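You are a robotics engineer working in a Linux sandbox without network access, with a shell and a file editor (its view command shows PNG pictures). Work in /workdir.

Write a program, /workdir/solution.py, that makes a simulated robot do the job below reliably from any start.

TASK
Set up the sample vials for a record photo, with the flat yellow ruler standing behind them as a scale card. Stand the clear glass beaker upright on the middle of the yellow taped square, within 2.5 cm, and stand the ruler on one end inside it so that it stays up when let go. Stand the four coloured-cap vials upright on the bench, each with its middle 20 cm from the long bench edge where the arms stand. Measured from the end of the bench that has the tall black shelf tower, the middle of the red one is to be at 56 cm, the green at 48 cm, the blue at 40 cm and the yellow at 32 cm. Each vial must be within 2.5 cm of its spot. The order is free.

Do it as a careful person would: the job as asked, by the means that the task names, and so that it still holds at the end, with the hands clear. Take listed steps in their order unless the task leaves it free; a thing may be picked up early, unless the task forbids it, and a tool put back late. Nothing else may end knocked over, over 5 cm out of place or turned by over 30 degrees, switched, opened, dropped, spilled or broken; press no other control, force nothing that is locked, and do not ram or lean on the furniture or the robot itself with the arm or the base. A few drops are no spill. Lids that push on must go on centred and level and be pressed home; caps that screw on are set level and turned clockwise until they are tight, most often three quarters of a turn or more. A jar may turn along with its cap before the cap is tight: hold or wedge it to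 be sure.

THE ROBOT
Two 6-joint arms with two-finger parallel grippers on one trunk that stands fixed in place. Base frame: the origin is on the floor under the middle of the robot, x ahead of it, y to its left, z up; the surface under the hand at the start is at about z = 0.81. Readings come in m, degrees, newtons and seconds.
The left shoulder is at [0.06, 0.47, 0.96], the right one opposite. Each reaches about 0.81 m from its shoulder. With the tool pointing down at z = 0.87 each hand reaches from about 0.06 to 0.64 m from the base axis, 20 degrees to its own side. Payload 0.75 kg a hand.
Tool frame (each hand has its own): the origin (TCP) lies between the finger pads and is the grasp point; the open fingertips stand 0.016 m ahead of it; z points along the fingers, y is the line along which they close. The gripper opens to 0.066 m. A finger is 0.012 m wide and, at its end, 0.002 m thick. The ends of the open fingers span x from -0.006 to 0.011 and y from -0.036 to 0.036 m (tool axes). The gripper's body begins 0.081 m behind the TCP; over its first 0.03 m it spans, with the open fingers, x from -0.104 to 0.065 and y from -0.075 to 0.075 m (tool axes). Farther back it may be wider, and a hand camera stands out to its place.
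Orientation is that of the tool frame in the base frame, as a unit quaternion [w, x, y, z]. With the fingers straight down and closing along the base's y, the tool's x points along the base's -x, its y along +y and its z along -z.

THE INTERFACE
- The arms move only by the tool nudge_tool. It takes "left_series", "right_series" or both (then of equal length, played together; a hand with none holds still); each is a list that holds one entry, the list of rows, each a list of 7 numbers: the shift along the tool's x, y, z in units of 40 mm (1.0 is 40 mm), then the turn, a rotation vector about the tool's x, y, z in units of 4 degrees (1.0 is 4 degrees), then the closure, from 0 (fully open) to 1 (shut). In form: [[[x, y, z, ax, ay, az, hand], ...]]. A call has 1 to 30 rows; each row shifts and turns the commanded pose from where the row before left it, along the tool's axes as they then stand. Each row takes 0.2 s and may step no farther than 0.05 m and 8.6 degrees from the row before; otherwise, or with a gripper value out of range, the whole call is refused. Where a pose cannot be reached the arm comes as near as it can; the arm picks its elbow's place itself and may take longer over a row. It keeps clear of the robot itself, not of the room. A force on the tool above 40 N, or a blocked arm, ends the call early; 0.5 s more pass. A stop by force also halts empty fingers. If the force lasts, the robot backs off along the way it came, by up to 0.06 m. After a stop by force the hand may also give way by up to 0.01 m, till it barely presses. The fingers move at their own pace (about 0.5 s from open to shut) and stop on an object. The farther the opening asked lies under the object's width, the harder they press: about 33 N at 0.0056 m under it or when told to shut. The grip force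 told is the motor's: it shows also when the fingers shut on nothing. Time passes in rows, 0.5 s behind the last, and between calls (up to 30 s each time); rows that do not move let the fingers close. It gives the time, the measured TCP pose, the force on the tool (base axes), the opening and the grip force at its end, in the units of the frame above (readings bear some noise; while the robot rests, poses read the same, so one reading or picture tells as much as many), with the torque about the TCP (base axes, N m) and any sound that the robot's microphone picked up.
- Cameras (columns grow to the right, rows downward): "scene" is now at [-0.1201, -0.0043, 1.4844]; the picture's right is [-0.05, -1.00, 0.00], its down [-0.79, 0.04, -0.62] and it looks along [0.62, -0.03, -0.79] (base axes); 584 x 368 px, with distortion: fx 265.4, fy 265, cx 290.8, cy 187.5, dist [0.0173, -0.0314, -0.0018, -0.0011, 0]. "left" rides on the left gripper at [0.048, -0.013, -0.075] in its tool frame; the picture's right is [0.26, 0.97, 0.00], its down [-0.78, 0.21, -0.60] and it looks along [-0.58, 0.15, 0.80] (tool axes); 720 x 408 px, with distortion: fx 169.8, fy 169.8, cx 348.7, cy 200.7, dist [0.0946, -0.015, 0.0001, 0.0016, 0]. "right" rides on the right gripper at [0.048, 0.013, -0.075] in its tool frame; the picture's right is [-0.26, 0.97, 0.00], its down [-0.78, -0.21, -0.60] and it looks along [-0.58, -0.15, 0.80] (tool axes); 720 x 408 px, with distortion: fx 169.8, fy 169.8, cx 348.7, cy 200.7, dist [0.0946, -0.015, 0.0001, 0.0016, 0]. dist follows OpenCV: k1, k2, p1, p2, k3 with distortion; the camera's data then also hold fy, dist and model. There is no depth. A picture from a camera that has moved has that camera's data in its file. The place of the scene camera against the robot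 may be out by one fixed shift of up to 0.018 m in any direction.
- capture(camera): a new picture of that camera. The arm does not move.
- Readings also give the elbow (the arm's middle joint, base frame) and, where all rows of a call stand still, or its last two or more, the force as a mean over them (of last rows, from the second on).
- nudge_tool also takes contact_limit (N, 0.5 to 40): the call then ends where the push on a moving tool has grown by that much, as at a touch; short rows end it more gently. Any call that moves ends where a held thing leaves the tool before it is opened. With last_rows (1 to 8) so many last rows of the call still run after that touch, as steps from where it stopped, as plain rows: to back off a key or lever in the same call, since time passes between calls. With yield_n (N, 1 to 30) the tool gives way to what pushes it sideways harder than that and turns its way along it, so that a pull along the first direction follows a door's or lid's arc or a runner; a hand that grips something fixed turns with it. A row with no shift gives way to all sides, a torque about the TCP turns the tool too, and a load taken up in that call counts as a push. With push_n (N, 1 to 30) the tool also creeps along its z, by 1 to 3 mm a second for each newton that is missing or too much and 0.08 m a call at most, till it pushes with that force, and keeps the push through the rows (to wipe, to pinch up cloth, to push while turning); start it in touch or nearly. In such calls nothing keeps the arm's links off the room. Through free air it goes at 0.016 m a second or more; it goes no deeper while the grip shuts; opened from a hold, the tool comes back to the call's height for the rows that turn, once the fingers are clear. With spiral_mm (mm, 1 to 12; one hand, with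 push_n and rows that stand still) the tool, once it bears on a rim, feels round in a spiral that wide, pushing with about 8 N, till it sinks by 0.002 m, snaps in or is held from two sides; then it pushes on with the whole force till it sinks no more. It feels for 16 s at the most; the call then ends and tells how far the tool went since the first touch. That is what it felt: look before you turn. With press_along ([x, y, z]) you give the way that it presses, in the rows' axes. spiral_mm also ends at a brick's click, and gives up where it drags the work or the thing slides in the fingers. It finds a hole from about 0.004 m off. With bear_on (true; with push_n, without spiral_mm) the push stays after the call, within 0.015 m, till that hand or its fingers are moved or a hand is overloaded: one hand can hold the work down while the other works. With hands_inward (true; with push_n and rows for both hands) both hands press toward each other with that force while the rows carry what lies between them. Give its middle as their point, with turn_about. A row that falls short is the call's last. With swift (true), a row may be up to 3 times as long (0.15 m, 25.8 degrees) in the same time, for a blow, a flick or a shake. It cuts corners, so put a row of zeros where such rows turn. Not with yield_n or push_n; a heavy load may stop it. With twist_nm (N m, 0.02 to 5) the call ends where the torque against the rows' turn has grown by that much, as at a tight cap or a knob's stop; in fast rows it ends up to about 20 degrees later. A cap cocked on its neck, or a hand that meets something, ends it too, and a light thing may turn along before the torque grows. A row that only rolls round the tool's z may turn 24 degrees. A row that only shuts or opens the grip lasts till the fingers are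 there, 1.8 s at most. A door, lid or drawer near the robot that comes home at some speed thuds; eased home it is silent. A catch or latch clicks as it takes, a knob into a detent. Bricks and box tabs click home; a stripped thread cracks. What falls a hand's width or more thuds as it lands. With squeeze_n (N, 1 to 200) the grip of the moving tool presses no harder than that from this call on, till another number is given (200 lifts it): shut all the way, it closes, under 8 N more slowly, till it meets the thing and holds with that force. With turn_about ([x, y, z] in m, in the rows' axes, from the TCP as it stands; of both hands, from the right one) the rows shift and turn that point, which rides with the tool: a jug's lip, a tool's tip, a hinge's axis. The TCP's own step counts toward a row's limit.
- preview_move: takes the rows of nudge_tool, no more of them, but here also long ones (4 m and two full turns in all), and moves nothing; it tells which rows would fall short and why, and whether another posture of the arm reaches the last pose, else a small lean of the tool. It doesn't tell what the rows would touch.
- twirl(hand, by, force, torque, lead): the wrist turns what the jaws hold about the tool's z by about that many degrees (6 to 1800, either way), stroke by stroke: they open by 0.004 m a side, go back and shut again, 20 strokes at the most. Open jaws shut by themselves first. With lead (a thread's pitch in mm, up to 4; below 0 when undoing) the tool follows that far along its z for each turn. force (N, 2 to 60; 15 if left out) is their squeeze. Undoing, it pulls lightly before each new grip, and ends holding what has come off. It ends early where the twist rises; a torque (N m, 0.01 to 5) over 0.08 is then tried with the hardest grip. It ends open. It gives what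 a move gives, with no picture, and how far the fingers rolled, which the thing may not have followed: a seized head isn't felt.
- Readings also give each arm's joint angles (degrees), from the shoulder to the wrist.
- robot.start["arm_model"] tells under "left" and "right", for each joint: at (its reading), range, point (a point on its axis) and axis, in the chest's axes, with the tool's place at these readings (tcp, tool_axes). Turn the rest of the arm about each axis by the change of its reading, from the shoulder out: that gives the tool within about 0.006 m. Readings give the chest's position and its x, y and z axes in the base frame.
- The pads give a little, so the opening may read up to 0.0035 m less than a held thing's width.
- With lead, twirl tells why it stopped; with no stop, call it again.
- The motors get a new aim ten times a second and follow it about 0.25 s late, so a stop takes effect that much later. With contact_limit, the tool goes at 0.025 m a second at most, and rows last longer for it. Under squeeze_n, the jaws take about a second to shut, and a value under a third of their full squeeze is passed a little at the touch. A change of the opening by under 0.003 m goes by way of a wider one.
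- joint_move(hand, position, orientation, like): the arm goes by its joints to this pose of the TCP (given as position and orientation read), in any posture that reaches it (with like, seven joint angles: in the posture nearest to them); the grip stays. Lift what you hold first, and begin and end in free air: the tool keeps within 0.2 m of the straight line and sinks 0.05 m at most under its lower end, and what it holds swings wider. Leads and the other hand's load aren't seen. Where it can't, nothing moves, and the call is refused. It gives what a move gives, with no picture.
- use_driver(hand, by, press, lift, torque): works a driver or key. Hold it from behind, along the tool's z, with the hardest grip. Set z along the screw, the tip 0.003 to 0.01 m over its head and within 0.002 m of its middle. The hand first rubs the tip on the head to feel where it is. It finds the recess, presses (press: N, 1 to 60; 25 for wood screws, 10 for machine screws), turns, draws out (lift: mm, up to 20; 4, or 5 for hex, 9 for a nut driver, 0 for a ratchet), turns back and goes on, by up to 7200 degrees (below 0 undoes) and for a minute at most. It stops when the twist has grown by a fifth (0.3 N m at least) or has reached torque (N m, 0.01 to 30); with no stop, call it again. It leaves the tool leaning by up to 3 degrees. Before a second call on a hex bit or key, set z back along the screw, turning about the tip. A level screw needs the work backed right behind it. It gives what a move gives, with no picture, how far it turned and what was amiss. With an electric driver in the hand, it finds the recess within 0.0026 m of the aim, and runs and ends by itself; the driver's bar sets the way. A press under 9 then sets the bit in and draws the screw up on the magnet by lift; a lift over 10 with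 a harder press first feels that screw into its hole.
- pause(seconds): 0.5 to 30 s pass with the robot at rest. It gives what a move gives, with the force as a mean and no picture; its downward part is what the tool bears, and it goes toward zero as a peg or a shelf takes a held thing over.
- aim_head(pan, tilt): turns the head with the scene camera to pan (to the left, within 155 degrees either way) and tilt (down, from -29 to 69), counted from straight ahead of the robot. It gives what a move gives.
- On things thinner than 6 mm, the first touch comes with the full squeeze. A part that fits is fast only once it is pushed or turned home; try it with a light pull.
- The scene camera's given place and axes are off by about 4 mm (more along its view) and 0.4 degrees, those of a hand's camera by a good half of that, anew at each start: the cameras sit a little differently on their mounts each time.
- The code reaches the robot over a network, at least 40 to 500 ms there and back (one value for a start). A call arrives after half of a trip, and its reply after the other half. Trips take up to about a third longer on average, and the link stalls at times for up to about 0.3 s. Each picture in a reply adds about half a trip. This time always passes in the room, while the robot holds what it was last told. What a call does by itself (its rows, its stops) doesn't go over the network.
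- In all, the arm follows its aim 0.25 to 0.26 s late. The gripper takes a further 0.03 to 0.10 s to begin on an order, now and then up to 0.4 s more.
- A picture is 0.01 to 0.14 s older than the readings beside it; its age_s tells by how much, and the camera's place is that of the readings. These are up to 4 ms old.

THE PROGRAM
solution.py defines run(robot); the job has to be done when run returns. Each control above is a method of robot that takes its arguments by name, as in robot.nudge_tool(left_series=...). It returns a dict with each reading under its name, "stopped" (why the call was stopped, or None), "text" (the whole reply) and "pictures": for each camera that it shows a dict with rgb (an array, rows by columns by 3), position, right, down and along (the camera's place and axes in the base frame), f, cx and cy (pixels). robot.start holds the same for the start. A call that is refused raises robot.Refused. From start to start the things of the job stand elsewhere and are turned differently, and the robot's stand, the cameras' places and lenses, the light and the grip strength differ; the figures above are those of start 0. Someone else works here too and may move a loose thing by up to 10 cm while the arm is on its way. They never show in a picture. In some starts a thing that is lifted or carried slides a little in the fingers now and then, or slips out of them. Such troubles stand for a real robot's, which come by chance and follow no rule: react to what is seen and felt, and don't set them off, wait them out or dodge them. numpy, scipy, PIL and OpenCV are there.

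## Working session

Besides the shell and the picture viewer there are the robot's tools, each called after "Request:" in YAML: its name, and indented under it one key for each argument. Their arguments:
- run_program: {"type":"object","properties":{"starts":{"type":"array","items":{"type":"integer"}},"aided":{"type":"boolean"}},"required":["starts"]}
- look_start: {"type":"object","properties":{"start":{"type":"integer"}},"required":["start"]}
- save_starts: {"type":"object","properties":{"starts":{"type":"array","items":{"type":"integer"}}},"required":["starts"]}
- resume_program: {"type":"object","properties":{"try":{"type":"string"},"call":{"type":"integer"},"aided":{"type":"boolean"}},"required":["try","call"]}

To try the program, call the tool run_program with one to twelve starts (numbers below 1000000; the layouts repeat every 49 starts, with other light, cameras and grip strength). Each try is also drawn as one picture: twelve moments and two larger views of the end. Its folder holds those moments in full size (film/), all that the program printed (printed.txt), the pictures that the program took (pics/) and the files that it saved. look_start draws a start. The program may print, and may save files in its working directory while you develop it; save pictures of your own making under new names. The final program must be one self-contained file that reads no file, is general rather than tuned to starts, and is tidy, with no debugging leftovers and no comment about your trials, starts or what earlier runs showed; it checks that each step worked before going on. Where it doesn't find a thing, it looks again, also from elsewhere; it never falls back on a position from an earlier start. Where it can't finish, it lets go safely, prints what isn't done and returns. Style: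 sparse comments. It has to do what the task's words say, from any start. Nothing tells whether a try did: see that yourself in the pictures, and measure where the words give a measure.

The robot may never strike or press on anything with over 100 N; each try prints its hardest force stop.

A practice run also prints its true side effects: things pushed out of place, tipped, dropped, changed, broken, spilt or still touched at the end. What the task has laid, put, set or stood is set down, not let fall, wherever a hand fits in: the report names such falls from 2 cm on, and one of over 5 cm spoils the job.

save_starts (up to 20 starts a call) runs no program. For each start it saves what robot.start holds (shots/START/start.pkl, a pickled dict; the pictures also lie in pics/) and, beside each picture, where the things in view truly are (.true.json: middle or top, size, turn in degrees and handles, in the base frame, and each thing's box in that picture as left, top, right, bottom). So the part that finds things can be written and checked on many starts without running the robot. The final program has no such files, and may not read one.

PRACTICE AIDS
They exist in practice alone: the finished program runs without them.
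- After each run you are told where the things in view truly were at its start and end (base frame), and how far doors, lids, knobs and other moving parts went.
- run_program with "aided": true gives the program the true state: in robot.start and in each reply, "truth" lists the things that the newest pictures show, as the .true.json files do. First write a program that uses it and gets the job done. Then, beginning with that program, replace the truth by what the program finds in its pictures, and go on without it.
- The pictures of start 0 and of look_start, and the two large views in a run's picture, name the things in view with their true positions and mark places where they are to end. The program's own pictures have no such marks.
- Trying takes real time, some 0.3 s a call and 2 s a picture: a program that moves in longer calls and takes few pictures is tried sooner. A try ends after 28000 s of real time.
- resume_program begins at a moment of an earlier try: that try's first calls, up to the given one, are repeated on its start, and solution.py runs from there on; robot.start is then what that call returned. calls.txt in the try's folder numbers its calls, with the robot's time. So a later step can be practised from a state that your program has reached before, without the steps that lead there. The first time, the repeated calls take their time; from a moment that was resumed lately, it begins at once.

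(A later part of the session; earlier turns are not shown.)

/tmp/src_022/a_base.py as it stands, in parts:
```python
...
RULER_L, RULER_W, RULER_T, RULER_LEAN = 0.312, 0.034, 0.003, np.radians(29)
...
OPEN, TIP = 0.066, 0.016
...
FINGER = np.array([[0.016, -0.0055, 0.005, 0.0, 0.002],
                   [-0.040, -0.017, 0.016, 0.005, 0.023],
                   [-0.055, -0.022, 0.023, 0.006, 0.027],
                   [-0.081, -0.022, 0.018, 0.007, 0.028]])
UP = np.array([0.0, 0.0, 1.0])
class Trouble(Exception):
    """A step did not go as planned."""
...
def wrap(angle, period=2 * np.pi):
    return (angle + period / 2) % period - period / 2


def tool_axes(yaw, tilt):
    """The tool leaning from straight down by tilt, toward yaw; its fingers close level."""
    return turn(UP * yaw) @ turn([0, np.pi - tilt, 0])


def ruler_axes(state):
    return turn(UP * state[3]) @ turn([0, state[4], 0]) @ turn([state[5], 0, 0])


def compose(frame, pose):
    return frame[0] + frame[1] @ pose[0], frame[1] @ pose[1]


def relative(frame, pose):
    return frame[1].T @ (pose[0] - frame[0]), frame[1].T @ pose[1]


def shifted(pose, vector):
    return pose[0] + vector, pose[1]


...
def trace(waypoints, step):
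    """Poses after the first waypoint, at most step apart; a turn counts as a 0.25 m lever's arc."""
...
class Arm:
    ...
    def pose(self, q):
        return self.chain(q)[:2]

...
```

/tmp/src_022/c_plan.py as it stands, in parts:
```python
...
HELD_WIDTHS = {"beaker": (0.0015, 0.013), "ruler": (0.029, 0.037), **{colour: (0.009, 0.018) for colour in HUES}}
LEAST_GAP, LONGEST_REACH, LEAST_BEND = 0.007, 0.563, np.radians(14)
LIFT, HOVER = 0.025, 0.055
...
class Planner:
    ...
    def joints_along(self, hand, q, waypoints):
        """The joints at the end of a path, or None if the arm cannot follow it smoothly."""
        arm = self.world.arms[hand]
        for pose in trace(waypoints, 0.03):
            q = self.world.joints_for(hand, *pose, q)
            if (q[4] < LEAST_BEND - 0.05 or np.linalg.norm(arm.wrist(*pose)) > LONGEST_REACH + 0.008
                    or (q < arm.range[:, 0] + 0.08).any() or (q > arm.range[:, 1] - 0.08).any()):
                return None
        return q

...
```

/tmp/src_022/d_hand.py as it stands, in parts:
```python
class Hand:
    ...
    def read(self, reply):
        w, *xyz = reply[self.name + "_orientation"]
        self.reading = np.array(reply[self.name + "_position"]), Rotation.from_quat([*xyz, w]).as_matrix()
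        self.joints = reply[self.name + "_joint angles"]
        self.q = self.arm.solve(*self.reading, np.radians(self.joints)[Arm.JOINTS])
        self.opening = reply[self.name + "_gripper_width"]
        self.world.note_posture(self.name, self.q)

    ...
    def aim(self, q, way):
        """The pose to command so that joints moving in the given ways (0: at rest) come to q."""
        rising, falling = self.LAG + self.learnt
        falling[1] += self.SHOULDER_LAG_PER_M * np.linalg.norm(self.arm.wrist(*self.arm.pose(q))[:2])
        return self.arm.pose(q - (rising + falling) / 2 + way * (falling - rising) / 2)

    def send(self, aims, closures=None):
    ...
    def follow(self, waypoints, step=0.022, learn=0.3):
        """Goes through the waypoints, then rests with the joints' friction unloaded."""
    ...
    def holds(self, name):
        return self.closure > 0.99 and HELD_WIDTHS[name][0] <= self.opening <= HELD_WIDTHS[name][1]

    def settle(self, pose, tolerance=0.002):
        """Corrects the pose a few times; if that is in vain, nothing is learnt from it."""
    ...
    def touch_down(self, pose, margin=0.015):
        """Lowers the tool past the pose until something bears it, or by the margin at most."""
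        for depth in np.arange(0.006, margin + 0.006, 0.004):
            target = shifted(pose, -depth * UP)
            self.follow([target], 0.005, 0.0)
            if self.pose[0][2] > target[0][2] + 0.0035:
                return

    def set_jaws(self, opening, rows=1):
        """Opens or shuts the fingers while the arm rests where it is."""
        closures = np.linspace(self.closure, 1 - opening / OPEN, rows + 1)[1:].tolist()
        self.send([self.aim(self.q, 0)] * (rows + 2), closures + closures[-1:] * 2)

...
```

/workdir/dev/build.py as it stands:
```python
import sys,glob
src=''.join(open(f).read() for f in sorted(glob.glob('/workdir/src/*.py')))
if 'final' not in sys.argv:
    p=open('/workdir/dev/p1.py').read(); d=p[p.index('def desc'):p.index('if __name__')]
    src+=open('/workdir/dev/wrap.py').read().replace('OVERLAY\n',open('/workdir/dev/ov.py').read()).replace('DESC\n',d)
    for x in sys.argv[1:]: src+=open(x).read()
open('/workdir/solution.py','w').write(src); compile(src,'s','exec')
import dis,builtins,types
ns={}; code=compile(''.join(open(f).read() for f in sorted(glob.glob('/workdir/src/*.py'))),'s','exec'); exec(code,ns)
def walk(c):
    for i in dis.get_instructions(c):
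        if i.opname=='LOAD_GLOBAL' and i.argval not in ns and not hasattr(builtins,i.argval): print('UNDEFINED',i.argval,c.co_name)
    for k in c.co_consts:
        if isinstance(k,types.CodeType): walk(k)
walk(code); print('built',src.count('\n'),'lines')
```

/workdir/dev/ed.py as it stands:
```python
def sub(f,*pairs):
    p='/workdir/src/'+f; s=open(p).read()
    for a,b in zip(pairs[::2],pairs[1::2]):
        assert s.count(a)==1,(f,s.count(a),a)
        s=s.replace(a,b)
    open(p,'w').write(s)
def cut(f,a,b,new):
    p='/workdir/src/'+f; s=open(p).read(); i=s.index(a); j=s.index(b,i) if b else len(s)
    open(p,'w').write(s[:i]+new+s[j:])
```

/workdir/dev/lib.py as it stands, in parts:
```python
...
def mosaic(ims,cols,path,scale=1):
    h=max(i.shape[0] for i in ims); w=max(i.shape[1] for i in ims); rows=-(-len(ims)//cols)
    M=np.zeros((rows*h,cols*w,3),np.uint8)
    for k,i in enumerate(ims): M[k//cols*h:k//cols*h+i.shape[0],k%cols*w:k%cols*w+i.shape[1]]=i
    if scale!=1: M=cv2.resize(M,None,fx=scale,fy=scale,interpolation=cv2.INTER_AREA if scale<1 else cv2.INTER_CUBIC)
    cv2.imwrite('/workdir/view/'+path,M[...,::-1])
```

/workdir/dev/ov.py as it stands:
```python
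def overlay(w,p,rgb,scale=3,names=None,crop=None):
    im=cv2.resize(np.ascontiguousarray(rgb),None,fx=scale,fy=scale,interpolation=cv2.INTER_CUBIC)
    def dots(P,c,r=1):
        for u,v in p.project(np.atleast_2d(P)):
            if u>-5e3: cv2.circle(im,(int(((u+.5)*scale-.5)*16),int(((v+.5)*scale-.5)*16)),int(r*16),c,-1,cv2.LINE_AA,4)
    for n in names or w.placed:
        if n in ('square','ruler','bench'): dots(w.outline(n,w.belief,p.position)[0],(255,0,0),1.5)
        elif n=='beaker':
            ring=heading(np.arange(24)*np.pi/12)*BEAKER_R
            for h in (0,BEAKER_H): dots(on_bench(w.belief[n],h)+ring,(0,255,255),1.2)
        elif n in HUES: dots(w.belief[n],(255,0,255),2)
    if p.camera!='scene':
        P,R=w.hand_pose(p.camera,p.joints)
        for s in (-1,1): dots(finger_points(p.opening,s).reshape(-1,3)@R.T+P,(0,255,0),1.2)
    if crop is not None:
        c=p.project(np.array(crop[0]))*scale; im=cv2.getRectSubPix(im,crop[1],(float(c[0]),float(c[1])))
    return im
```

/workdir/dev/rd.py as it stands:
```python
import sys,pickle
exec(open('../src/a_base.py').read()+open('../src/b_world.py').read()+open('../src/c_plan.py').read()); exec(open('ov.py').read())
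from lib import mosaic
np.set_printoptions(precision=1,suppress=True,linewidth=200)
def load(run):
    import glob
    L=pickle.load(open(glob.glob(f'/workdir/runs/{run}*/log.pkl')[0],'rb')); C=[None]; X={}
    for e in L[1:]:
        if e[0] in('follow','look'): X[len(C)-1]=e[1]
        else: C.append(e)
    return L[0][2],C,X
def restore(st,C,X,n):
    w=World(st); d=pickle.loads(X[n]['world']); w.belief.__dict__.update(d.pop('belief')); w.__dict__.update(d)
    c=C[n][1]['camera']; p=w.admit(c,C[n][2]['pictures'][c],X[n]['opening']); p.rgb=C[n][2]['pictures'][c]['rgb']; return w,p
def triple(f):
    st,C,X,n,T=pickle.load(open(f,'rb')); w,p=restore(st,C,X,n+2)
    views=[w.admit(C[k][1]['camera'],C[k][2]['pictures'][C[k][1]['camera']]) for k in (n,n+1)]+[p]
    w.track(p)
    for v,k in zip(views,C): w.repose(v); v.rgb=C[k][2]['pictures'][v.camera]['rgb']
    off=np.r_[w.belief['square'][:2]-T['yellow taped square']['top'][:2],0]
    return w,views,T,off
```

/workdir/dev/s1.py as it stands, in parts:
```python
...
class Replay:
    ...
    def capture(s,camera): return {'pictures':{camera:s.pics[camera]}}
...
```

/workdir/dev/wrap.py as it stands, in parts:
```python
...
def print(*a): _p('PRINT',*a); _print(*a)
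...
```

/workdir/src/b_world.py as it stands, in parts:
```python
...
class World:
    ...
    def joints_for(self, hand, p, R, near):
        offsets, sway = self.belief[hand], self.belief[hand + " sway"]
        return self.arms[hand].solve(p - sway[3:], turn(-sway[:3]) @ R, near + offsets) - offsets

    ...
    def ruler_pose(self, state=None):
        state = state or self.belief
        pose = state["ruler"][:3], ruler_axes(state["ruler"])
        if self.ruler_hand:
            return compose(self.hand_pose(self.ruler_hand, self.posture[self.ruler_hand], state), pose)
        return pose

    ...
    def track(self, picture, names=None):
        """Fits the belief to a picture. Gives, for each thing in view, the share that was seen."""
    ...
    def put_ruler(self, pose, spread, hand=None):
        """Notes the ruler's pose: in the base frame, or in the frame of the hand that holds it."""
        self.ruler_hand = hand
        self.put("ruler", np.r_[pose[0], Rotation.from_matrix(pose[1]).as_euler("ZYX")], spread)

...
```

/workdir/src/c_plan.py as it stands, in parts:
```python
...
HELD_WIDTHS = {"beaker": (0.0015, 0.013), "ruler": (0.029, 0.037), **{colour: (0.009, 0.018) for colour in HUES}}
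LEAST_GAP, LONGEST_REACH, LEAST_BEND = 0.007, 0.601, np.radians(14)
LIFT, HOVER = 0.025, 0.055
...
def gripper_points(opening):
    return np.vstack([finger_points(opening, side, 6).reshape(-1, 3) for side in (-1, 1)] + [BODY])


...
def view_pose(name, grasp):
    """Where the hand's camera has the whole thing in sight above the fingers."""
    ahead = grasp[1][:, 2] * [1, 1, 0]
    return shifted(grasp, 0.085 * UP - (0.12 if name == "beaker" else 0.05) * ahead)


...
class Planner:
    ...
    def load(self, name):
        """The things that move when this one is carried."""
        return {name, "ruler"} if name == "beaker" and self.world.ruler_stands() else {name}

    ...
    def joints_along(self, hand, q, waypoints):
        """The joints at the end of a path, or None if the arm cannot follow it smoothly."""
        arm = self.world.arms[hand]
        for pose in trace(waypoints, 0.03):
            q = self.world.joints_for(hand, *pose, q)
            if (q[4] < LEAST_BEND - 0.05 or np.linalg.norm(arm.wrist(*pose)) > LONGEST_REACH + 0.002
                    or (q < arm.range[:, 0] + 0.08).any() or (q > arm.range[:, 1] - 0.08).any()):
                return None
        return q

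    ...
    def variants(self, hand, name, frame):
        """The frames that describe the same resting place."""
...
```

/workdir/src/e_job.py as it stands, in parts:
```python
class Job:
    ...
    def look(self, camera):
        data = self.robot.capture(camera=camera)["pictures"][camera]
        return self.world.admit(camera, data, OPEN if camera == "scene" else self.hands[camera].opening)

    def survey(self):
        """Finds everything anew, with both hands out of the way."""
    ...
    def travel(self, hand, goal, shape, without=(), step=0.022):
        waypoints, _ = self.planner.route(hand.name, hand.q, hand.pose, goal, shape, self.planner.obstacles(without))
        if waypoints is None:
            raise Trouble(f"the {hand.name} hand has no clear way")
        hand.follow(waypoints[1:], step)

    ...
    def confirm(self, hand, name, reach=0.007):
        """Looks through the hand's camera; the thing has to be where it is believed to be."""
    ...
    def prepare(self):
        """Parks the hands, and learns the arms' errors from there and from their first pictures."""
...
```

View /workdir/runs/024_start98/film.png

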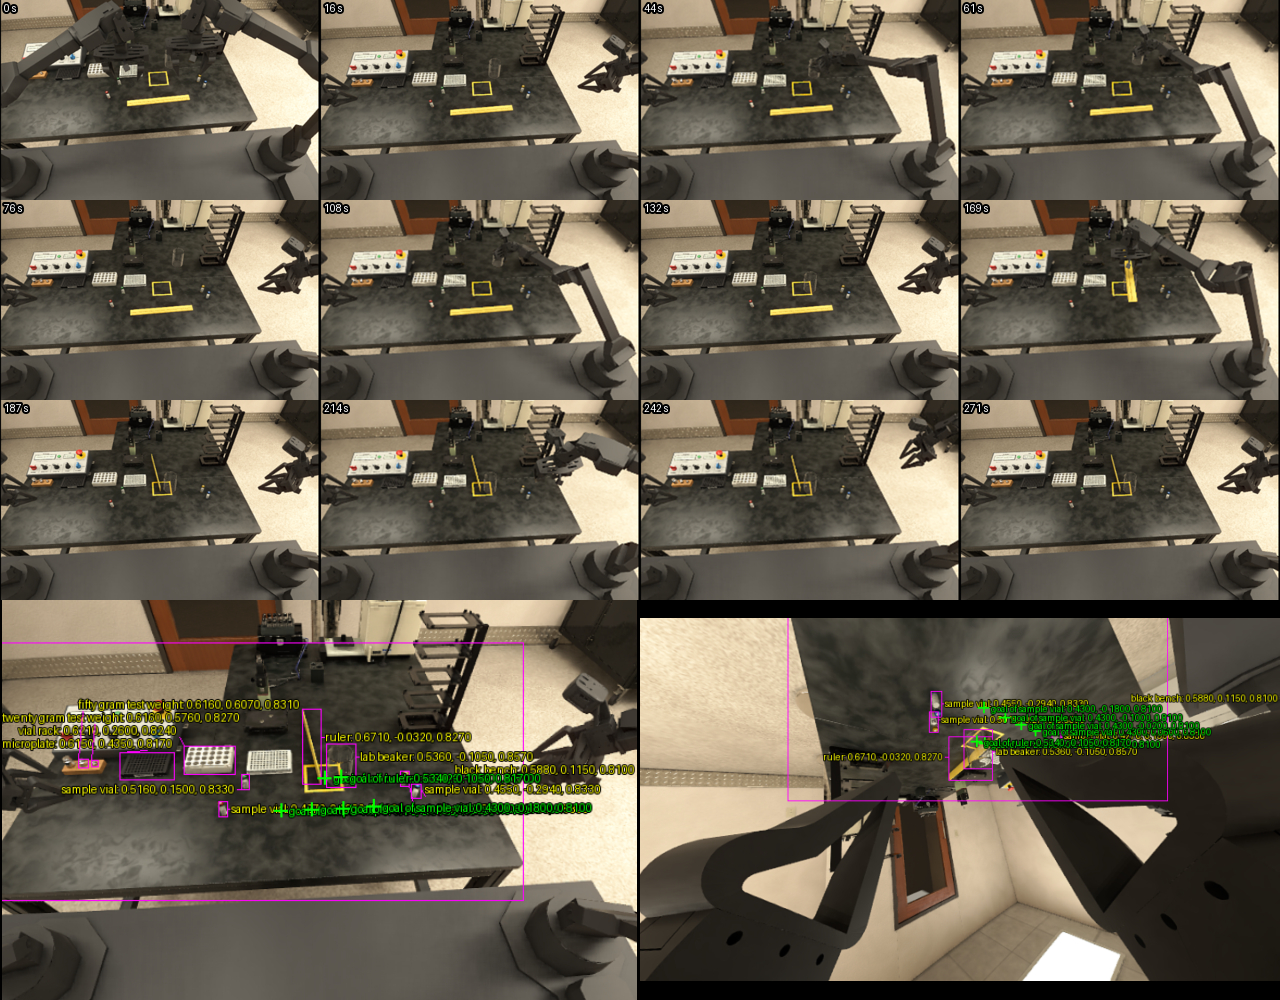

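```bash
cd /workdir/dev; cat > g11.py <<'E'
import glob,re
for d in sorted(glob.glob('/workdir/runs/0[12][0-9]*')):
    r=d.split('/')[-1]
    if int(r[:3])<14: continue
    try: txt=open(d+'/trace.txt').read()
    except: continue
    for seg in txt.split('PLAN ')[1:]:
        if not seg.startswith('ru') or 'ins' not in seg.split('\n')[0]: continue
        L=[l for l in seg.split('SURVEY')[0].split('\n')]
        k=[i for i,l in enumerate(L) if 'jaws 0.0 ->' in l]
        if not k: continue
        k=k[0]; tos=[l for l in L[:k] if ' to [' in l]
        F=lambda l:[float(x) for x in re.search(r'F \[([^\]]*)\]',l)[1].split()]
        e=lambda l:float(re.search(r'err \[([^\]]*)\]',l)[1].split()[2])
        td=[l for l in tos if '0.005, 0.0' in l]; pre=[l for l in tos if '0.005, 0.0' not in l][-1]
        after=[]
        for l in L[k+1:]:
            if 'jaws' in l or 'STOP' in l: 
                if 'STOP' in l: after.append('LOST')
                break
            if ' to [' in l: after.append(re.search(r' w (\S+)',l)[1])
        t=[re.search(r'ruler\[[^\]]*\]t(\d+)',l) for l in L[k:]]; t=[m[1] for m in t if m][:1]
        print(r.replace('_start',':'),' '.join(L[0].split()[0:3:2]),'n%d lag%.1f dFz%+.0f'%(len(td),e(td[-1]),F(td[-1])[2]-F(pre)[2]),*L[k].split('->')[1].split()[:2],'|',*after[:3],after[-1] if len(after)>3 else '','tilt',*t)
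E
python3 g11.py; grep -h "left the tool" ../runs/01[2-6]*/printed.txt ../runs/022*/printed.txt | cut -c1-20 | sort | uniq -c
```

```text
014:10 ru:l t8 n1 lag10.9 dFz+13 33.1 23.9 | 33.1 33.1 33.1 33.1 tilt 77
014:14 ru:r t16 n1 lag11.3 dFz+6 32.9 23.9 | LOST  tilt
014:14 ru:r t16 n1 lag11.2 dFz+14 33.1 24.0 | LOST  tilt
014:14 ru:r t16 n1 lag11.4 dFz+16 33.2 23.9 | 32.9 32.9 32.9 LOST tilt 77
014:15 ru:l t8 n2 lag7.6 dFz+7 32.8 28.8 | 32.8 32.8 32.8 32.8 tilt 77
014:17 ru:l t8 n1 lag5.6 dFz+6 32.9 26.6 | 32.9 32.9 32.9 32.9 tilt 78
014:18 ru:l t8 n1 lag6.9 dFz+11 32.8 32.3 | 32.8 32.8 32.8 33.2 tilt 78
014:19 ru:l t8 n1 lag5.6 dFz+10 33.0 25.4 | 33.0 33.0 33.0 33.0 tilt 78
014:9 ru:r t8 n2 lag6.5 dFz+6 32.8 33.0 | 32.8 32.8 32.8 32.8 tilt 78
016:12 ru:l t0 n1 lag5.1 dFz+10 32.9 29.8 | 32.9 32.9 32.9 32.9 tilt 77
016:13 ru:l t4 n1 lag4.7 dFz+8 32.9 31.9 | 32.9 32.9 32.9 32.9 tilt 78
016:14 ru:l t8 n1 lag11.6 dFz+15 33.1 24.0 | 33.1 33.1 33.1 33.1 tilt 77
016:49 ru:r t8 n1 lag11.1 dFz+12 33.0 25.9 | 33.0 33.0 33.0 33.0 tilt 78
016:50 ru:l t8 n1 lag10.3 dFz+3 32.7 33.1 | 32.7 32.7 32.7 32.7 tilt 78
016:52 ru:r t12 n1 lag4.4 dFz+6 32.7 26.0 | 32.7 32.7 32.7 32.7 tilt 78
016:54 ru:l t0 n1 lag5.5 dFz+8 33.0 24.3 | 33.0 33.0 33.0 33.0 tilt 78
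016:8 ru:l t4 n1 lag5.1 dFz+10 33.0 32.3 | 33.0 33.0 33.0 33.0 tilt 77
017:51 ru:l t4 n1 lag6.6 dFz+14 32.7 32.3 | 32.7 32.7  tilt
017:51 ru:l t4 n1 lag6.6 dFz+6 32.8 31.8 | 32.8 32.8 32.8 32.8 tilt 77
017:53 ru:r t4 n1 lag9.7 dFz+11 32.8 32.8 | 32.8 32.8  tilt 177
017:53 ru:r t4 n1 lag9.1 dFz+13 32.8 33.0 | 32.8 32.8 32.8 32.8 tilt 102
017:55 ru:l t4 n1 lag9.1 dFz+8 32.8 32.2 | 32.8 32.8  tilt
017:55 ru:l t4 n1 lag8.6 dFz+8 32.8 32.3 | 32.8 32.8 32.8 32.8 tilt 77
017:56 ru:l t8 n1 lag10.3 dFz+14 32.9 21.5 | 32.9 32.9  tilt
017:56 ru:l t8 n1 lag10.1 dFz+9 32.8 21.8 | 32.8 32.8 32.8 32.8 tilt 77
017:58 ru:r t8 n1 lag8.7 dFz+12 32.8 32.6 | 32.8 LOST  tilt
017:58 ru:r t8 n1 lag8.8 dFz+14 32.8 32.7 | 32.8 LOST  tilt
017:58 ru:l t12 n1 lag6.6 dFz+8 32.9 33.0 | 32.9 32.9 32.9 32.9 tilt 79
017:60 ru:r t0 n1 lag7.7 dFz+13 32.7 31.7 | 32.7 32.7  tilt 177
017:60 ru:r t12 n1 lag4.0 dFz+3 32.7 32.8 | 32.7 32.7 32.7 32.7 tilt 100
017:63 ru:r t8 n1 lag3.5 dFz+4 32.9 32.0 | 32.9 32.9  tilt
017:63 ru:r t12 n1 lag3.8 dFz+0 32.8 32.5 | 32.8 32.8 32.8 32.8 tilt 78
017:65 ru:l t4 n1 lag10.5 dFz+11 32.8 33.0 | 32.8 32.8  tilt
017:65 ru:l t12 n1 lag11.0 dFz+9 32.8 32.4 | 32.8 32.8 32.8 32.8 tilt 77
021:51 ru:l t4 n1 lag6.1 dFz+11 32.8 32.1 | 32.8 32.8 32.8 32.8 tilt 77
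021:57 ru:l t4 n1 lag8.9 dFz+10 32.8 32.0 | 32.8 32.8 32.8 32.8 tilt 78
021:58 ru:r t8 n1 lag8.5 dFz+11 32.9 32.8 | LOST  tilt
021:58 ru:r t8 n1 lag8.9 dFz+3 32.8 32.9 | 32.8 32.8 32.8 32.8 tilt 78
021:59 ru:l t4 n1 lag5.6 dFz+9 32.9 32.9 | 32.9 32.9 32.9 32.9 tilt 78
021:61 ru:l t0 n1 lag7.7 dFz+10 32.9 25.7 | 32.9 32.9 32.9 32.9 tilt 77
021:63 ru:r t8 n2 lag7.3 dFz+4 33.0 32.5 | 33.0 33.0 33.0 33.0 tilt 78
021:65 ru:l t12 n1 lag11.0 dFz+14 32.7 32.5 | 32.7 33.0 33.0 33.0 tilt 78
021:67 ru:l t4 n1 lag9.0 dFz+15 33.0 23.5 | 33.0 33.0 33.0 33.0 tilt 77
022:100 ru:l t8 n1 lag6.2 dFz+4 33.0 27.7 | 33.0 33.0 33.0 33.0 tilt 77
022:102 ru:r t4 n1 lag7.0 dFz+9 32.7 31.6 | 32.7 32.7 32.7 32.7 tilt 78
022:59 ru:l t4 n1 lag5.0 dFz+4 32.8 32.3 | 32.8 32.8 32.8 32.8 tilt 77
022:63 ru:r t8 n2 lag6.5 dFz+8 32.7 32.3 | 32.7 32.7 32.7 32.7 tilt 78
022:65 ru:l t4 n1 lag10.8 dFz+9 32.8 32.3 | 32.8 32.8 32.8 32.8 tilt 78
022:98 ru:r t4 n1 lag5.1 dFz+4 32.8 31.4 | 32.8 32.8 32.8 32.8 tilt 78
022:99 ru:l t8 n1 lag3.9 dFz+1 32.7 32.6 | 32.7 32.7 32.7 32.7 tilt 78
024:109 ru:r t0 n1 lag6.0 dFz+10 33.0 33.1 | 33.0 33.0 33.0 33.0 tilt 78
024:52 ru:r t12 n1 lag4.5 dFz+5 32.7 26.5 | LOST  tilt
024:52 ru:r t12 n1 lag4.2 dFz+6 32.9 26.1 | 32.9 LOST  tilt
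024:52 ru:r t12 n1 lag4.4 dFz+5 32.7 25.7 | 32.7 32.7 32.7 32.7 tilt 78
024:98 ru:r t4 n1 lag5.6 dFz+0 32.9 31.7 | 32.9 31.6 LOST  tilt 77
      1 ruler: the left arm 
      2 ruler: the right arm
```

```bash
cd /workdir/dev; cat > g12.py <<'E'
import glob,re,numpy as np
for d in sorted(glob.glob('/workdir/runs/0[12][0-9]*')):
    r=d.split('/')[-1]
    if int(r[:3]) not in (14,16,17,22,24): continue
    try: txt=open(d+'/trace.txt').read()
    except: continue
    out=[]
    for seg in txt.split('PLAN ')[1:]:
        if seg[:2] not in('bl','ye','gr','re','be'): continue
        L=seg.split('SURVEY')[0].split('\n'); k=[i for i,l in enumerate(L) if 'jaws 0.0 ->' in l]
        if not k: continue
        k=k[0]; z0=float(L[k].split('[')[-1].strip(' ]').split()[2]); z=None
        for l in L[k+1:]:
            m=re.search(r' to \[([^\]]*)\] err \[([^\]]*)\]',l)
            if m: z=float(m[1].split()[2])+float(m[2].split()[2])
            m=re.search(r'(vial|eaker)\[([^\]]*)\]t(\d+)',l)
            if m and z and m[1]==('eaker' if seg[:2]=='be' else 'vial'):
                out.append('%s%+.0f/%s'%(seg[0].upper() if seg[:2]=='be' else '',float(m[2].split()[2])-(857 if seg[:2]=='be' else 833)-(z-z0),m[3])); break
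    print(r.replace('_start',':'),*out,end='  |  ')
E
python3 g12.py | fold -w 230
```

```text
014:10 B+1/0 +0/1 +1/0 +0/0 +0/0  |  014:12  |  014:13  |  014:14 B-2/6 B-0/0 +0/0 +0/1 +1/1 -0/0  |  014:15 B-7/2 +1/1 +0/1 +0/0 +0/0  |  014:17 B+0/1 +0/0 +0/1 +0/1 +0/0  |  014:18 B+0/4 +0/0 +1/1 +0/0 +0/0  |  014:19 B-2/9 B+2/
1 +1/0 +1/0 +0/1 +0/0  |  014:8  |  014:9 B+1/1 -0/0 +0/1 +1/0 -0/0  |  016:12 B+2/1 B+4/5 +1/0 +1/0 +0/0 +0/0  |  016:13 B+1/0 +1/0 +1/1 +1/1 -0/1  |  016:14 B+0/2 +1/0 +0/0 +1/1 +1/0  |  016:49 B-3/8 B+1/1 +0/0 +0/1 +1/0 +0/0  |
  016:50 B+1/1 -0/0 +0/0 -0/1 +0/1  |  016:52 B+1/0 +1/0 +0/2 +0/0 +0/0  |  016:54 B+2/2 B-0/0 +1/0 +1/0 +1/0 +0/0  |  016:8 B-1/4 B+1/1 +0/1 -1/0 -0/0 -0/0  |  017:51 B-4/13 B+0/1 +2/0 +0/1 +0/0 +0/0  |  017:53 B+0/0 B+1/3 +1/1 +
0/0 -15/90 -16/90 -0/0 -0/0  |  017:55 B+0/2 +1/0 +1/0 +0/0 +0/0 +0/1  |  017:56 B+1/1 B+1/1 +1/1 +0/1 -1/0 -0/0  |  017:58 B+1/0 B+1/2 +0/0 +0/0 +0/0 -0/1  |  017:60 B+1/1 B-1/2 -0/0 -0/0 -0/0 +1/1 -1/0  |  017:63 B+0/1 B+1/1 +0/
0 -0/0 +0/1 -0/0 -258/90  |  017:65 B-2/4 B+2/8 +0/0 +0/1 -16/90 -16/89 -0/0 +0/1  |  022:100 B-1/9 +1/0 -0/0 +1/0 +0/0  |  022:101 +4/1 +1/2 +1/0 -0/0  |  022:102 B-1/1 -1/0 -1/0 +0/0 -0/0  |  022:59 B+2/1 +1/0 +0/0 +1/0 +0/1  | 
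 022:63 B+3/1 +2/0 +0/1 +1/0 +1/0  |  022:65 B-0/4 +2/0 +0/1 -1/1 +0/0  |  022:98 B+0/11 +1/1 +0/1 -0/0 -0/0  |  022:99 B+0/2 +1/1 +1/0 +1/0 +0/1  |  024:109 B+1/2 B-3/3 B+1/1  |  024:115 B-0/1  |  024:52 B-2/8 B+0/1 B+1/2  |  024
:98 B+2/3 B-1/7  |  
```

```bash
cd /workdir/dev; sed -n 80,86p ../runs/024_start52/calls.txt | cut -c1-200; cat > x7.py <<'E'

def _run(robot):
    import os
    def rows(dz,n=1,g=1.0): return [[[0,0,-dz/.04/n,0,0,0,g]]*n]
    def say(tag,o):
        print(tag,'t%.1f z%.1f w%.1f f%.0f'%(o['time_s'],o['right_position'][2]*1e3,o['right_gripper_width']*1e3,o['right_finger_force']),(o['stopped'] or '')[:50])
        return o['stopped']
    def truth():
        o=robot.capture(camera='right'); print('    ',[(t['centre'],t['tilt']) for t in o['truth'] if t['name']=='ruler'])
    say('start',dict(robot.start,stopped=None)); truth()
    say('wait',robot.pause(seconds=8)); truth()
    for k in range(4):
        if say('lift',robot.nudge_tool(right_series=rows(.012,2))): break
        truth()
        if say('wait',robot.pause(seconds=8)): break
        truth()
E
python3 build.py x7.py
```

```text
80 194.1 s nudge_tool
81 194.3 s capture
82 197.3 s nudge_tool
83 199.6 s nudge_tool
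84 202.1 s nudge_tool
85 204.4 s nudge_tool
86 207.7 s nudge_tool
built 1718 lines
```

Request:
resume_program:
  try: "024_start52"
  call: 83
  aided: true

```text
start 52: the program ran to its end; ended at 231 s after 12 calls; force stops 0; side effects: none; picture: runs/025_start52/film.png
truly, at the start (base frame, m): sample vial middle [0.472, 0.241, 0.833], turned 31.0 degrees; black bench top [0.638, 0.165, 0.81], turned -90.0 degrees; sample vial middle [0.554, 0.215, 0.833], turned 8.0 degrees; lab beaker middle [0.699, -0.184, 0.857], turned -77.0 degrees; yellow taped square top [0.592, -0.01, 0.81], turned -90.0 degrees; ruler middle [0.38, -0.007, 0.811], turned -83.0 degrees; sample vial middle [0.453, -0.269, 0.833], turned -53.0 degrees; sample vial middle [0.525, -0.264, 0.833], turned -60.0 degrees
truly, at the end (base frame, m): sample vial middle [0.472, 0.241, 0.833], turned 31.0 degrees; black bench top [0.638, 0.165, 0.81], turned -90.0 degrees; sample vial middle [0.554, 0.215, 0.833], turned 8.0 degrees; lab beaker middle [0.579, -0.053, 0.857], turned -57.0 degrees; yellow taped square top [0.592, -0.01, 0.81], turned -90.0 degrees; ruler middle [0.377, -0.012, 0.811], turned -83.0 degrees; sample vial middle [0.453, -0.269, 0.833], turned -53.0 degrees; microplate lid middle [0.649, 0.14, 0.823], turned -90.0 degrees; microplate middle [0.649, 0.14, 0.817], turned -90.0 degrees; vial rack middle [0.662, 0.31, 0.824], turned -90.0 degrees; microplate middle [0.657, 0.485, 0.817], turned -88.0 degrees
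truly, parts that move: front clamp jaw slides from -1 (shut) to 3 (open) mm: -1.1 at the start, -1.1 to -1.1 on the way, -1.1 at the end; rear clamp jaw slides from -1 (shut) to 3 (open) mm: -1.1 at the start, -1.1 to -1.1 on the way, -1.1 at the end
start t199.6 z828.4 w33.1 f26 
     [([0.38, -0.007, 0.812], 0)]
wait t208.7 z829.2 w33.1 f26 
     [([0.38, -0.007, 0.813], 0)]
lift t210.1 z829.3 w33.1 f26 
     [([0.377, -0.01, 0.813], 1)]
wait t219.2 z832.0 w33.1 f26 
     [([0.377, -0.011, 0.815], 1)]
lift t220.7 z841.6 w24.0 f0 
     [([0.377, -0.012, 0.811], 0)]
wait t229.7 z843.6 w0.0 f20 
     [([0.377, -0.012, 0.811], 0)]
lift t230.9 z843.7 w0.0 f21 stopped in row 1 (right hand): the held thing left
```

```bash
cd /workdir/dev; python3 - <<E
from ed import *
sub('c_plan.py','0.007, 0.601, np','0.007, 0.563, np','> LONGEST_REACH + 0.002','> LONGEST_REACH + 0.008')
E
python3 -c "
import json
print([t for t in json.load(open('/workdir/shots/3/pics/000_scene.true.json'))['things'] if t['name']=='ruler'])"
cat > x8.py <<'E'

def _run(robot):
    job=Job(robot); w=job.world; job.prepare(); job.survey(); hand=job.hands['right']; pl=job.planner
    frame=w.frame('ruler'); out=[]
    tilt=np.radians(TILT); axes=tool_axes(0.0,tilt); tip=np.array([0,0,FINGER[0,2]*np.sin(tilt)-RULER_T/2]); grip=(tip-TIP*axes[:,2],axes)
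    pick=max(pl.variants('right','ruler',frame),key=lambda f:f[1][1,0]); stance=relative(frame,pick)
    grasp=lambda:compose(compose(w.frame('ruler'),stance),grip)
    job.travel(hand,view_pose('ruler',grasp()),gripper_points(OPEN),step=.03); job.confirm(hand,'ruler'); hand.set_jaws(.056)
    for k,method in enumerate(METHODS):
        hand.follow([shifted(grasp(),.035*UP)],.015); job.confirm(hand,'ruler')
        hand.follow([shifted(grasp(),.012*UP)],.008); job.confirm(hand,'ruler'); hand.settle(shifted(grasp(),.010*UP))
        g=grasp(); hand.touch_down(g); z0=hand.pose[0][2]
        if method=='old': hand.set_jaws(0,6)
        elif method=='press':
            q=w.joints_for('right',*shifted(hand.pose,-.008*UP),hand.q); a=hand.aim(q,np.sign(q-hand.q))
            hand.send([a]*9,np.r_[hand.closure,np.linspace(hand.closure,1,6),1,1].tolist())
        z1=hand.pose[0][2]; F=_S['last']['right_contact_force']; roll=np.degrees(hand.pose[1][2,1]); w0=hand.opening
        inhand=relative(hand.pose,w.ruler_pose()); before=w.ruler_pose()
        w.put_ruler(inhand,[.003,.001,.002,.01,.05,.03],'right'); res='ok'; d=None
        try:
            base=hand.pose
            hand.follow([shifted(base,.025*UP)],.008)
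            w.track(job.look('right')); s=w.belief['ruler']; d=(s[2]-s[0]*ruler_axes(s)[2,0]/ruler_axes(s)[0,0])*1e3,np.degrees(wrap(s[5],np.pi))
            hand.follow([shifted(base,.06*UP),shifted(base,.025*UP)],.008); w1=hand.opening
            if not hand.holds('ruler'): raise Trouble('')
            hand.touch_down(base)
        except Trouble: res='LOST'
        w.ruler_hand=None; w.put_ruler(before,[.008,.008,.0002,.04,.001,.001]); hand.set_jaws(.056,4)
        print(method,res,'z %.1f %+.1f'%((z0-g[0][2])*1e3,(z1-z0)*1e3),'Fz %.0f roll %.1f w %.1f'%(F[2],roll,w0*1e3),'depth %.1f roll %.1f'%d if d else '')
TILT=12; METHODS=['old','press']*5
E
python3 build.py x8.py
```

```text
[{'name': 'ruler', 'centre': [0.38, -0.007, 0.811], 'size': [0.312, 0.034, 0.003], 'yaw': -83.0, 'tilt': 0, 'foot_top_z': [0.81, 0.813], 'box': [249, 176, 349, 190]}]
built 1732 lines
```

Request:
run_program:
  starts: [52,58,98]
  aided: true

```text
start 52: the program ran to its end; ended at 145 s after 71 calls; force stops 1, the hardest at 40 N; side effects: none; picture: runs/026_start52/film.png
truly, at the start (base frame, m): sample vial middle [0.472, 0.241, 0.833], turned 31.0 degrees; black bench top [0.638, 0.165, 0.81], turned -90.0 degrees; sample vial middle [0.554, 0.215, 0.833], turned 8.0 degrees; lab beaker middle [0.699, -0.184, 0.857], turned -77.0 degrees; yellow taped square top [0.592, -0.01, 0.81], turned -90.0 degrees; ruler middle [0.38, -0.007, 0.811], turned -83.0 degrees; sample vial middle [0.453, -0.269, 0.833], turned -53.0 degrees; sample vial middle [0.525, -0.264, 0.833], turned -60.0 degrees
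truly, at the end (base frame, m): sample vial middle [0.472, 0.241, 0.833], turned 31.0 degrees; black bench top [0.638, 0.165, 0.81], turned -90.0 degrees; sample vial middle [0.554, 0.215, 0.833], turned 8.0 degrees; lab beaker middle [0.699, -0.184, 0.857], turned -77.0 degrees; yellow taped square top [0.592, -0.01, 0.81], turned -90.0 degrees; ruler middle [0.393, -0.003, 0.811], turned -80.0 degrees; sample vial middle [0.453, -0.269, 0.833], turned -53.0 degrees; microplate lid middle [0.649, 0.14, 0.823], turned -90.0 degrees; microplate middle [0.649, 0.14, 0.817], turned -90.0 degrees; vial rack middle [0.662, 0.31, 0.824], turned -90.0 degrees; microplate middle [0.657, 0.485, 0.817], turned -88.0 degrees
old ok z -2.2 +0.7 Fz -0 roll -0.2 w 33.0 depth 16.8 roll 0.3
press ok z -2.2 +0.1 Fz 13 roll -0.1 w 33.1 depth 14.5 roll 0.3
old LOST z 0.3 +1.2 Fz -1 roll -0.6 w 0.1 depth 13.2 roll -0.0
CRASH ine 1307, in send
    raise Trouble(f"the {self.name} arm was stopped: {reply['stopped']}")
<run_path>.Trouble: the right arm was stopped: stopped in row 4 (right hand): the force on the tool passed its limit at 40 N (the readings are from after the stop); the commanded pose is now the measured one

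start 58: the program ran to its end; ended at 302 s after 127 calls; force stops 0; side effects: none; picture: runs/026_start58/film.png
truly, at the start (base frame, m): sample vial middle [0.412, 0.223, 0.833], turned -15.0 degrees; black bench top [0.588, 0.165, 0.81], turned -90.0 degrees; sample vial middle [0.464, 0.208, 0.833], turned -66.0 degrees; lab beaker middle [0.493, -0.164, 0.857], turned 84.0 degrees; yellow taped square top [0.542, -0.01, 0.81], turned -90.0 degrees; ruler middle [0.341, -0.008, 0.811], turned -107.0 degrees; sample vial middle [0.402, -0.254, 0.833], turned -3.0 degrees; sample vial middle [0.485, -0.276, 0.833], turned -23.0 degrees; microplate lid middle [0.571, 0.14, 0.823], turned -90.0 degrees; microplate middle [0.571, 0.14, 0.817], turned -90.0 degrees
truly, at the end (base frame, m): sample vial middle [0.412, 0.223, 0.833], turned -15.0 degrees; black bench top [0.588, 0.165, 0.81], turned -90.0 degrees; sample vial middle [0.464, 0.208, 0.833], turned -66.0 degrees; lab beaker middle [0.493, -0.164, 0.857], turned 84.0 degrees; yellow taped square top [0.542, -0.01, 0.81], turned -90.0 degrees; ruler middle [0.331, 0.021, 0.811], turned -98.0 degrees; sample vial middle [0.402, -0.254, 0.833], turned -3.0 degrees; microplate lid middle [0.571, 0.14, 0.823], turned -90.0 degrees; microplate middle [0.571, 0.14, 0.817], turned -90.0 degrees; vial rack middle [0.584, 0.31, 0.824], turned -90.0 degrees; microplate middle [0.579, 0.485, 0.817], turned -88.0 degrees; twenty gram test weight middle [0.579, 0.626, 0.827], turned -90.0 degrees; fifty gram test weight middle [0.579, 0.657, 0.831], turned -90.0 degrees
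old ok z 2.9 +0.5 Fz -1 roll -0.4 w 33.0 depth 18.4 roll 0.5
press ok z 3.0 +0.1 Fz 13 roll -0.0 w 32.6 depth 18.4 roll -0.3
old ok z 2.9 +0.6 Fz 0 roll -0.3 w 33.0 depth 18.3 roll 0.2
press ok z 2.9 +0.1 Fz 15 roll -0.0 w 33.0 depth 18.5 roll 0.1
old ok z 3.0 +0.8 Fz 0 roll -0.3 w 32.5 depth 18.7 roll 0.1
press ok z 3.3 -0.3 Fz 16 roll -0.1 w 32.9 depth 18.4 roll 0.0
old ok z 2.9 +0.5 Fz 0 roll -0.1 w 33.0 depth 18.4 roll 0.3
press LOST z 3.0 -0.0 Fz 12 roll 0.0 w 32.7 depth 18.4 roll -0.1
old ok z 3.5 +0.9 Fz 0 roll -0.2 w 33.0 depth 19.1 roll 0.4
press ok z 3.1 +0.1 Fz 10 roll -0.1 w 32.7 depth 18.4 roll -0.0

start 98: the program ran to its end; ended at 260 s after 134 calls; force stops 0; side effects: none; picture: runs/026_start98/film.png
truly, at the start (base frame, m): sample vial middle [0.427, 0.199, 0.833], turned -168.0 degrees; black bench top [0.588, 0.115, 0.81], turned -90.0 degrees; sample vial middle [0.516, 0.15, 0.833], turned -90.0 degrees; lab beaker middle [0.651, -0.142, 0.857], turned 162.0 degrees; yellow taped square top [0.542, -0.06, 0.81], turned -90.0 degrees; ruler middle [0.388, -0.049, 0.811], turned 92.0 degrees; sample vial middle [0.455, -0.294, 0.833], turned 142.0 degrees; sample vial middle [0.501, -0.275, 0.833], turned -62.0 degrees; microplate lid middle [0.608, 0.09, 0.823], turned -90.0 degrees; microplate middle [0.608, 0.09, 0.817], turned -90.0 degrees
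truly, at the end (base frame, m): sample vial middle [0.427, 0.199, 0.833], turned -168.0 degrees; black bench top [0.588, 0.115, 0.81], turned -90.0 degrees; sample vial middle [0.516, 0.15, 0.833], turned -90.0 degrees; lab beaker middle [0.651, -0.142, 0.857], turned 162.0 degrees; yellow taped square top [0.542, -0.06, 0.81], turned -90.0 degrees; ruler middle [0.381, -0.029, 0.811], turned 86.0 degrees; sample vial middle [0.455, -0.294, 0.833], turned 142.0 degrees; sample vial middle [0.501, -0.275, 0.833], turned -62.0 degrees; microplate lid middle [0.608, 0.09, 0.823], turned -90.0 degrees; microplate middle [0.608, 0.09, 0.817], turned -90.0 degrees; vial rack middle [0.621, 0.26, 0.824], turned -90.0 degrees; microplate middle [0.615, 0.435, 0.817], turned -89.0 degrees; twenty gram test weight middle [0.616, 0.576, 0.827], turned -90.0 degrees; fifty gram test weight middle [0.616, 0.607, 0.831], turned -90.0 degrees; test weight stand middle [0.616, 0.61, 0.818], turned -90.0 degrees
old LOST z 0.9 +1.2 Fz -0 roll -0.2 w 32.7 
press ok z 0.9 -0.2 Fz 11 roll 0.1 w 32.6 depth 16.4 roll -0.2
old LOST z 0.4 +0.5 Fz 0 roll -0.1 w 32.9 depth 16.5 roll 0.2
press ok z 1.5 -0.8 Fz 8 roll -0.5 w 32.8 depth 16.5 roll 0.3
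old ok z 0.6 +0.4 Fz -1 roll -0.1 w 32.8 depth 16.0 roll 0.3
press ok z 0.8 -0.1 Fz 14 roll -0.3 w 32.7 depth 16.2 roll 0.2
old ok z 0.3 +1.3 Fz 1 roll 0.0 w 32.6 depth 16.3 roll 0.1
press ok z 0.7 -0.0 Fz 13 roll -0.6 w 32.8 depth 16.3 roll 0.3
old ok z 0.8 +0.4 Fz -0 roll -0.3 w 32.7 depth 16.4 roll 0.4
press ok z 0.9 +0.2 Fz 15 roll -0.5 w 32.8 depth 16.3 roll 0.2
```

```bash
cd /workdir/dev; grep -n -A3 "w 32.8 (0.018" ../runs/022_start98/trace.txt | cut -c1-120; cat > q.py <<'E'
exec(open('rd.py').read())
import re
ims=[]
for run in ('024_start98','022_start98'):
    st,C,X=load(run); txt=open(f'../runs/{run}/trace.txt').read()
    n=int(re.search(r't7[78]\n  #(\d+) see right',txt)[1])
    rgb=C[n][2]['pictures']['right']['rgb']; ims.append(cv2.resize(rgb[110:290,260:500],None,fx=4,fy=4,interpolation=cv2.INTER_CUBIC))
    print(n,[t for t in C[n][2]['truth'] if t['name']=='ruler'],C[n-1][2]['right_position'],C[n-1][2]['right_gripper_width'])
    d=pickle.loads(X[n+1]['world'])['belief']; s=d['mean'][d['index']['ruler']]; print(s[:3]*1e3,np.degrees(s[3:]))
mosaic(ims,2,'a.png')
E
python3 q.py
```

```text
82:  #49 r to [ 495.  -78. 1088.] err [-0.2 -1.1  1.1] rot 0.5 F [-2. -3. -2.] w 32.8 (0.018,)
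83-      T ruler[ 512  -77 1090]t78
84-  #50 see right ru1.0
85-      T ruler[ 512  -77 1090]t78
72 [{'name': 'ruler', 'centre': [0.5, -0.11, 1.085], 'size': [0.312, 0.034, 0.003], 'yaw': -2.0, 'tilt': 77, 'foot_top_z': [0.932, 1.237]}] [0.4772, -0.1027, 1.0864] 0.0316
[-3.2 -1.2 15.4] [180.4  -5.9 180.4]
50 [{'name': 'ruler', 'centre': [0.512, -0.077, 1.09], 'size': [0.312, 0.034, 0.003], 'yaw': 15.0, 'tilt': 78, 'foot_top_z': [0.937, 1.243]}] [0.4903, -0.075, 1.0882] 0.0328
[-4.7 -1.7 15.3] [-179.8   -4.8 -179.5]
```

View /workdir/view/a.png

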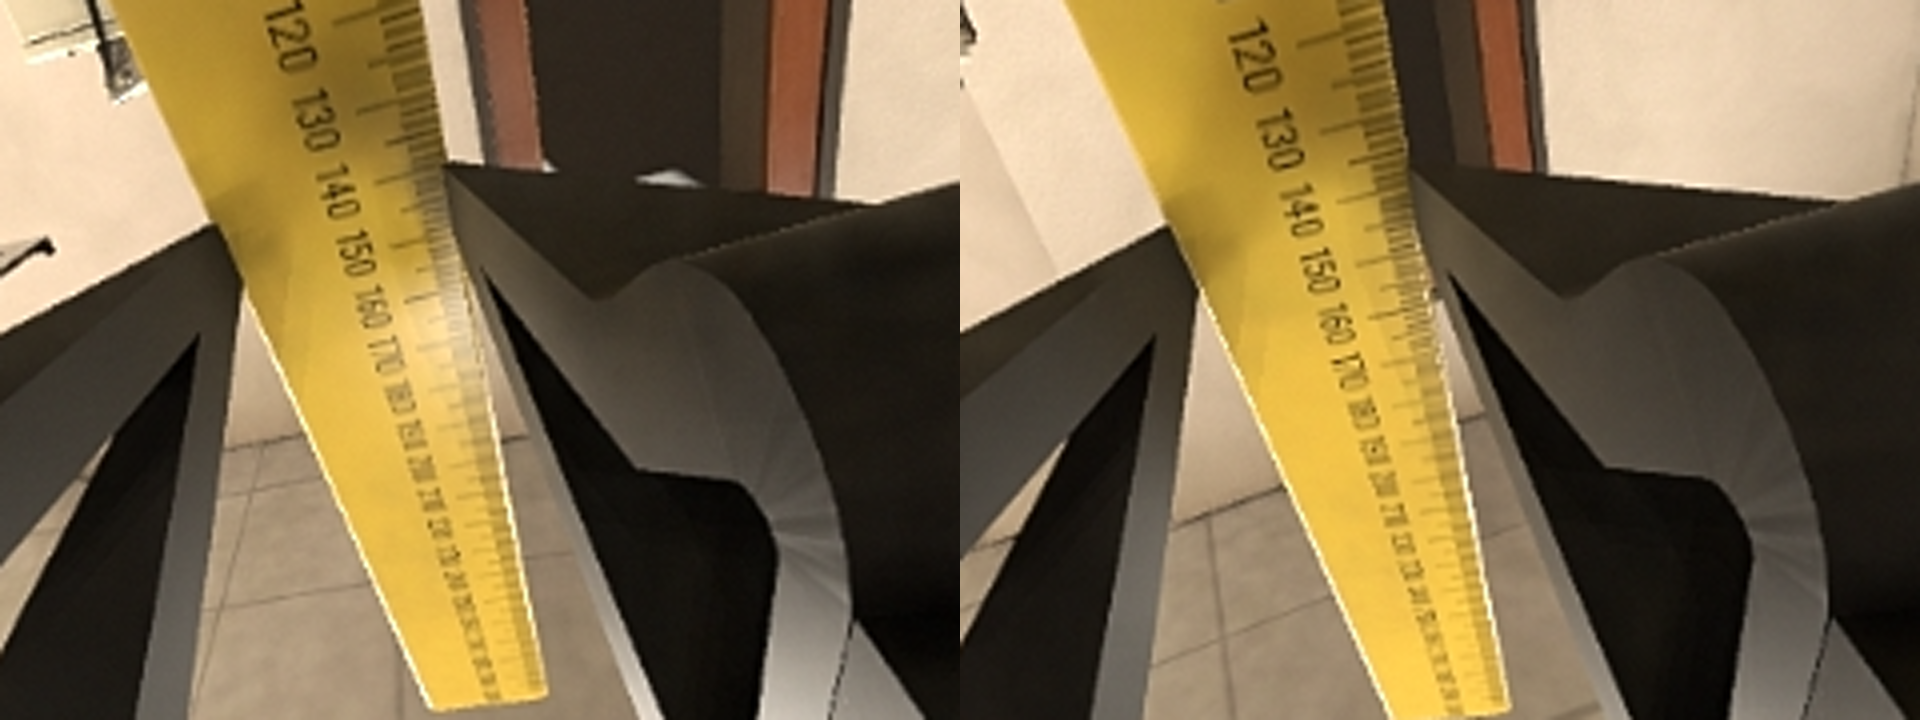

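```bash
cd /workdir/dev; cat > x8.py <<'E'

def _run(robot):
    job=Job(robot); w=job.world; job.prepare(); job.survey(); hand=job.hands['right']; pl=job.planner
    frame=w.frame('ruler'); out=collections.defaultdict(list)
    def grip(t):
        tilt=np.radians(t); axes=tool_axes(0.0,tilt); tip=np.array([0,0,FINGER[0,2]*np.sin(tilt)-RULER_T/2]); return (tip-TIP*axes[:,2],axes)
    pick=max(pl.variants('right','ruler',frame),key=lambda f:f[1][1,0]); stance=relative(frame,pick); T=[6]
    grasp=lambda:compose(compose(w.frame('ruler'),stance),grip(T[0]))
    job.travel(hand,view_pose('ruler',grasp()),gripper_points(OPEN),step=.03); job.confirm(hand,'ruler'); hand.set_jaws(.056)
    for k,(t,sq) in enumerate(METHODS):
        T[0]=t; before=w.ruler_pose(); res=''
        try:
            hand.follow([shifted(grasp(),.016*UP)],.012); job.confirm(hand,'ruler'); hand.settle(shifted(grasp(),.010*UP))
            before=w.ruler_pose(); hand.touch_down(grasp())
            hand.read(robot.nudge_tool(right_series=[[[0,0,0,0,0,0,hand.closure]]],squeeze_n=sq))
            hand.set_jaws(0,8); base=hand.pose; res='%.1f'%(hand.opening*1e3); w0=hand.opening
            if hand.holds('ruler'):
                hand.follow([shifted(base,.05*UP),shifted(base,.02*UP),shifted(base,.05*UP),shifted(base,.02*UP)],.008)
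                if not hand.holds('ruler'): raise Trouble('left')
                if abs(hand.opening-w0)>2e-4: res+='>%.1f'%(hand.opening*1e3)
                hand.touch_down(base)
        except Trouble as e: res+='LOST' if 'left' in str(e) else 'X'
        w.put_ruler(before,[.008,.008,.0002,.04,.001,.001]); hand.set_jaws(.056,4); out[t,sq].append(res)
    for k,v in out.items(): print(k,*v)
METHODS=[(0,200),(12,200),(0,10),(12,10)]*6
E
python3 build.py x8.py
```

```text
built 1727 lines
```

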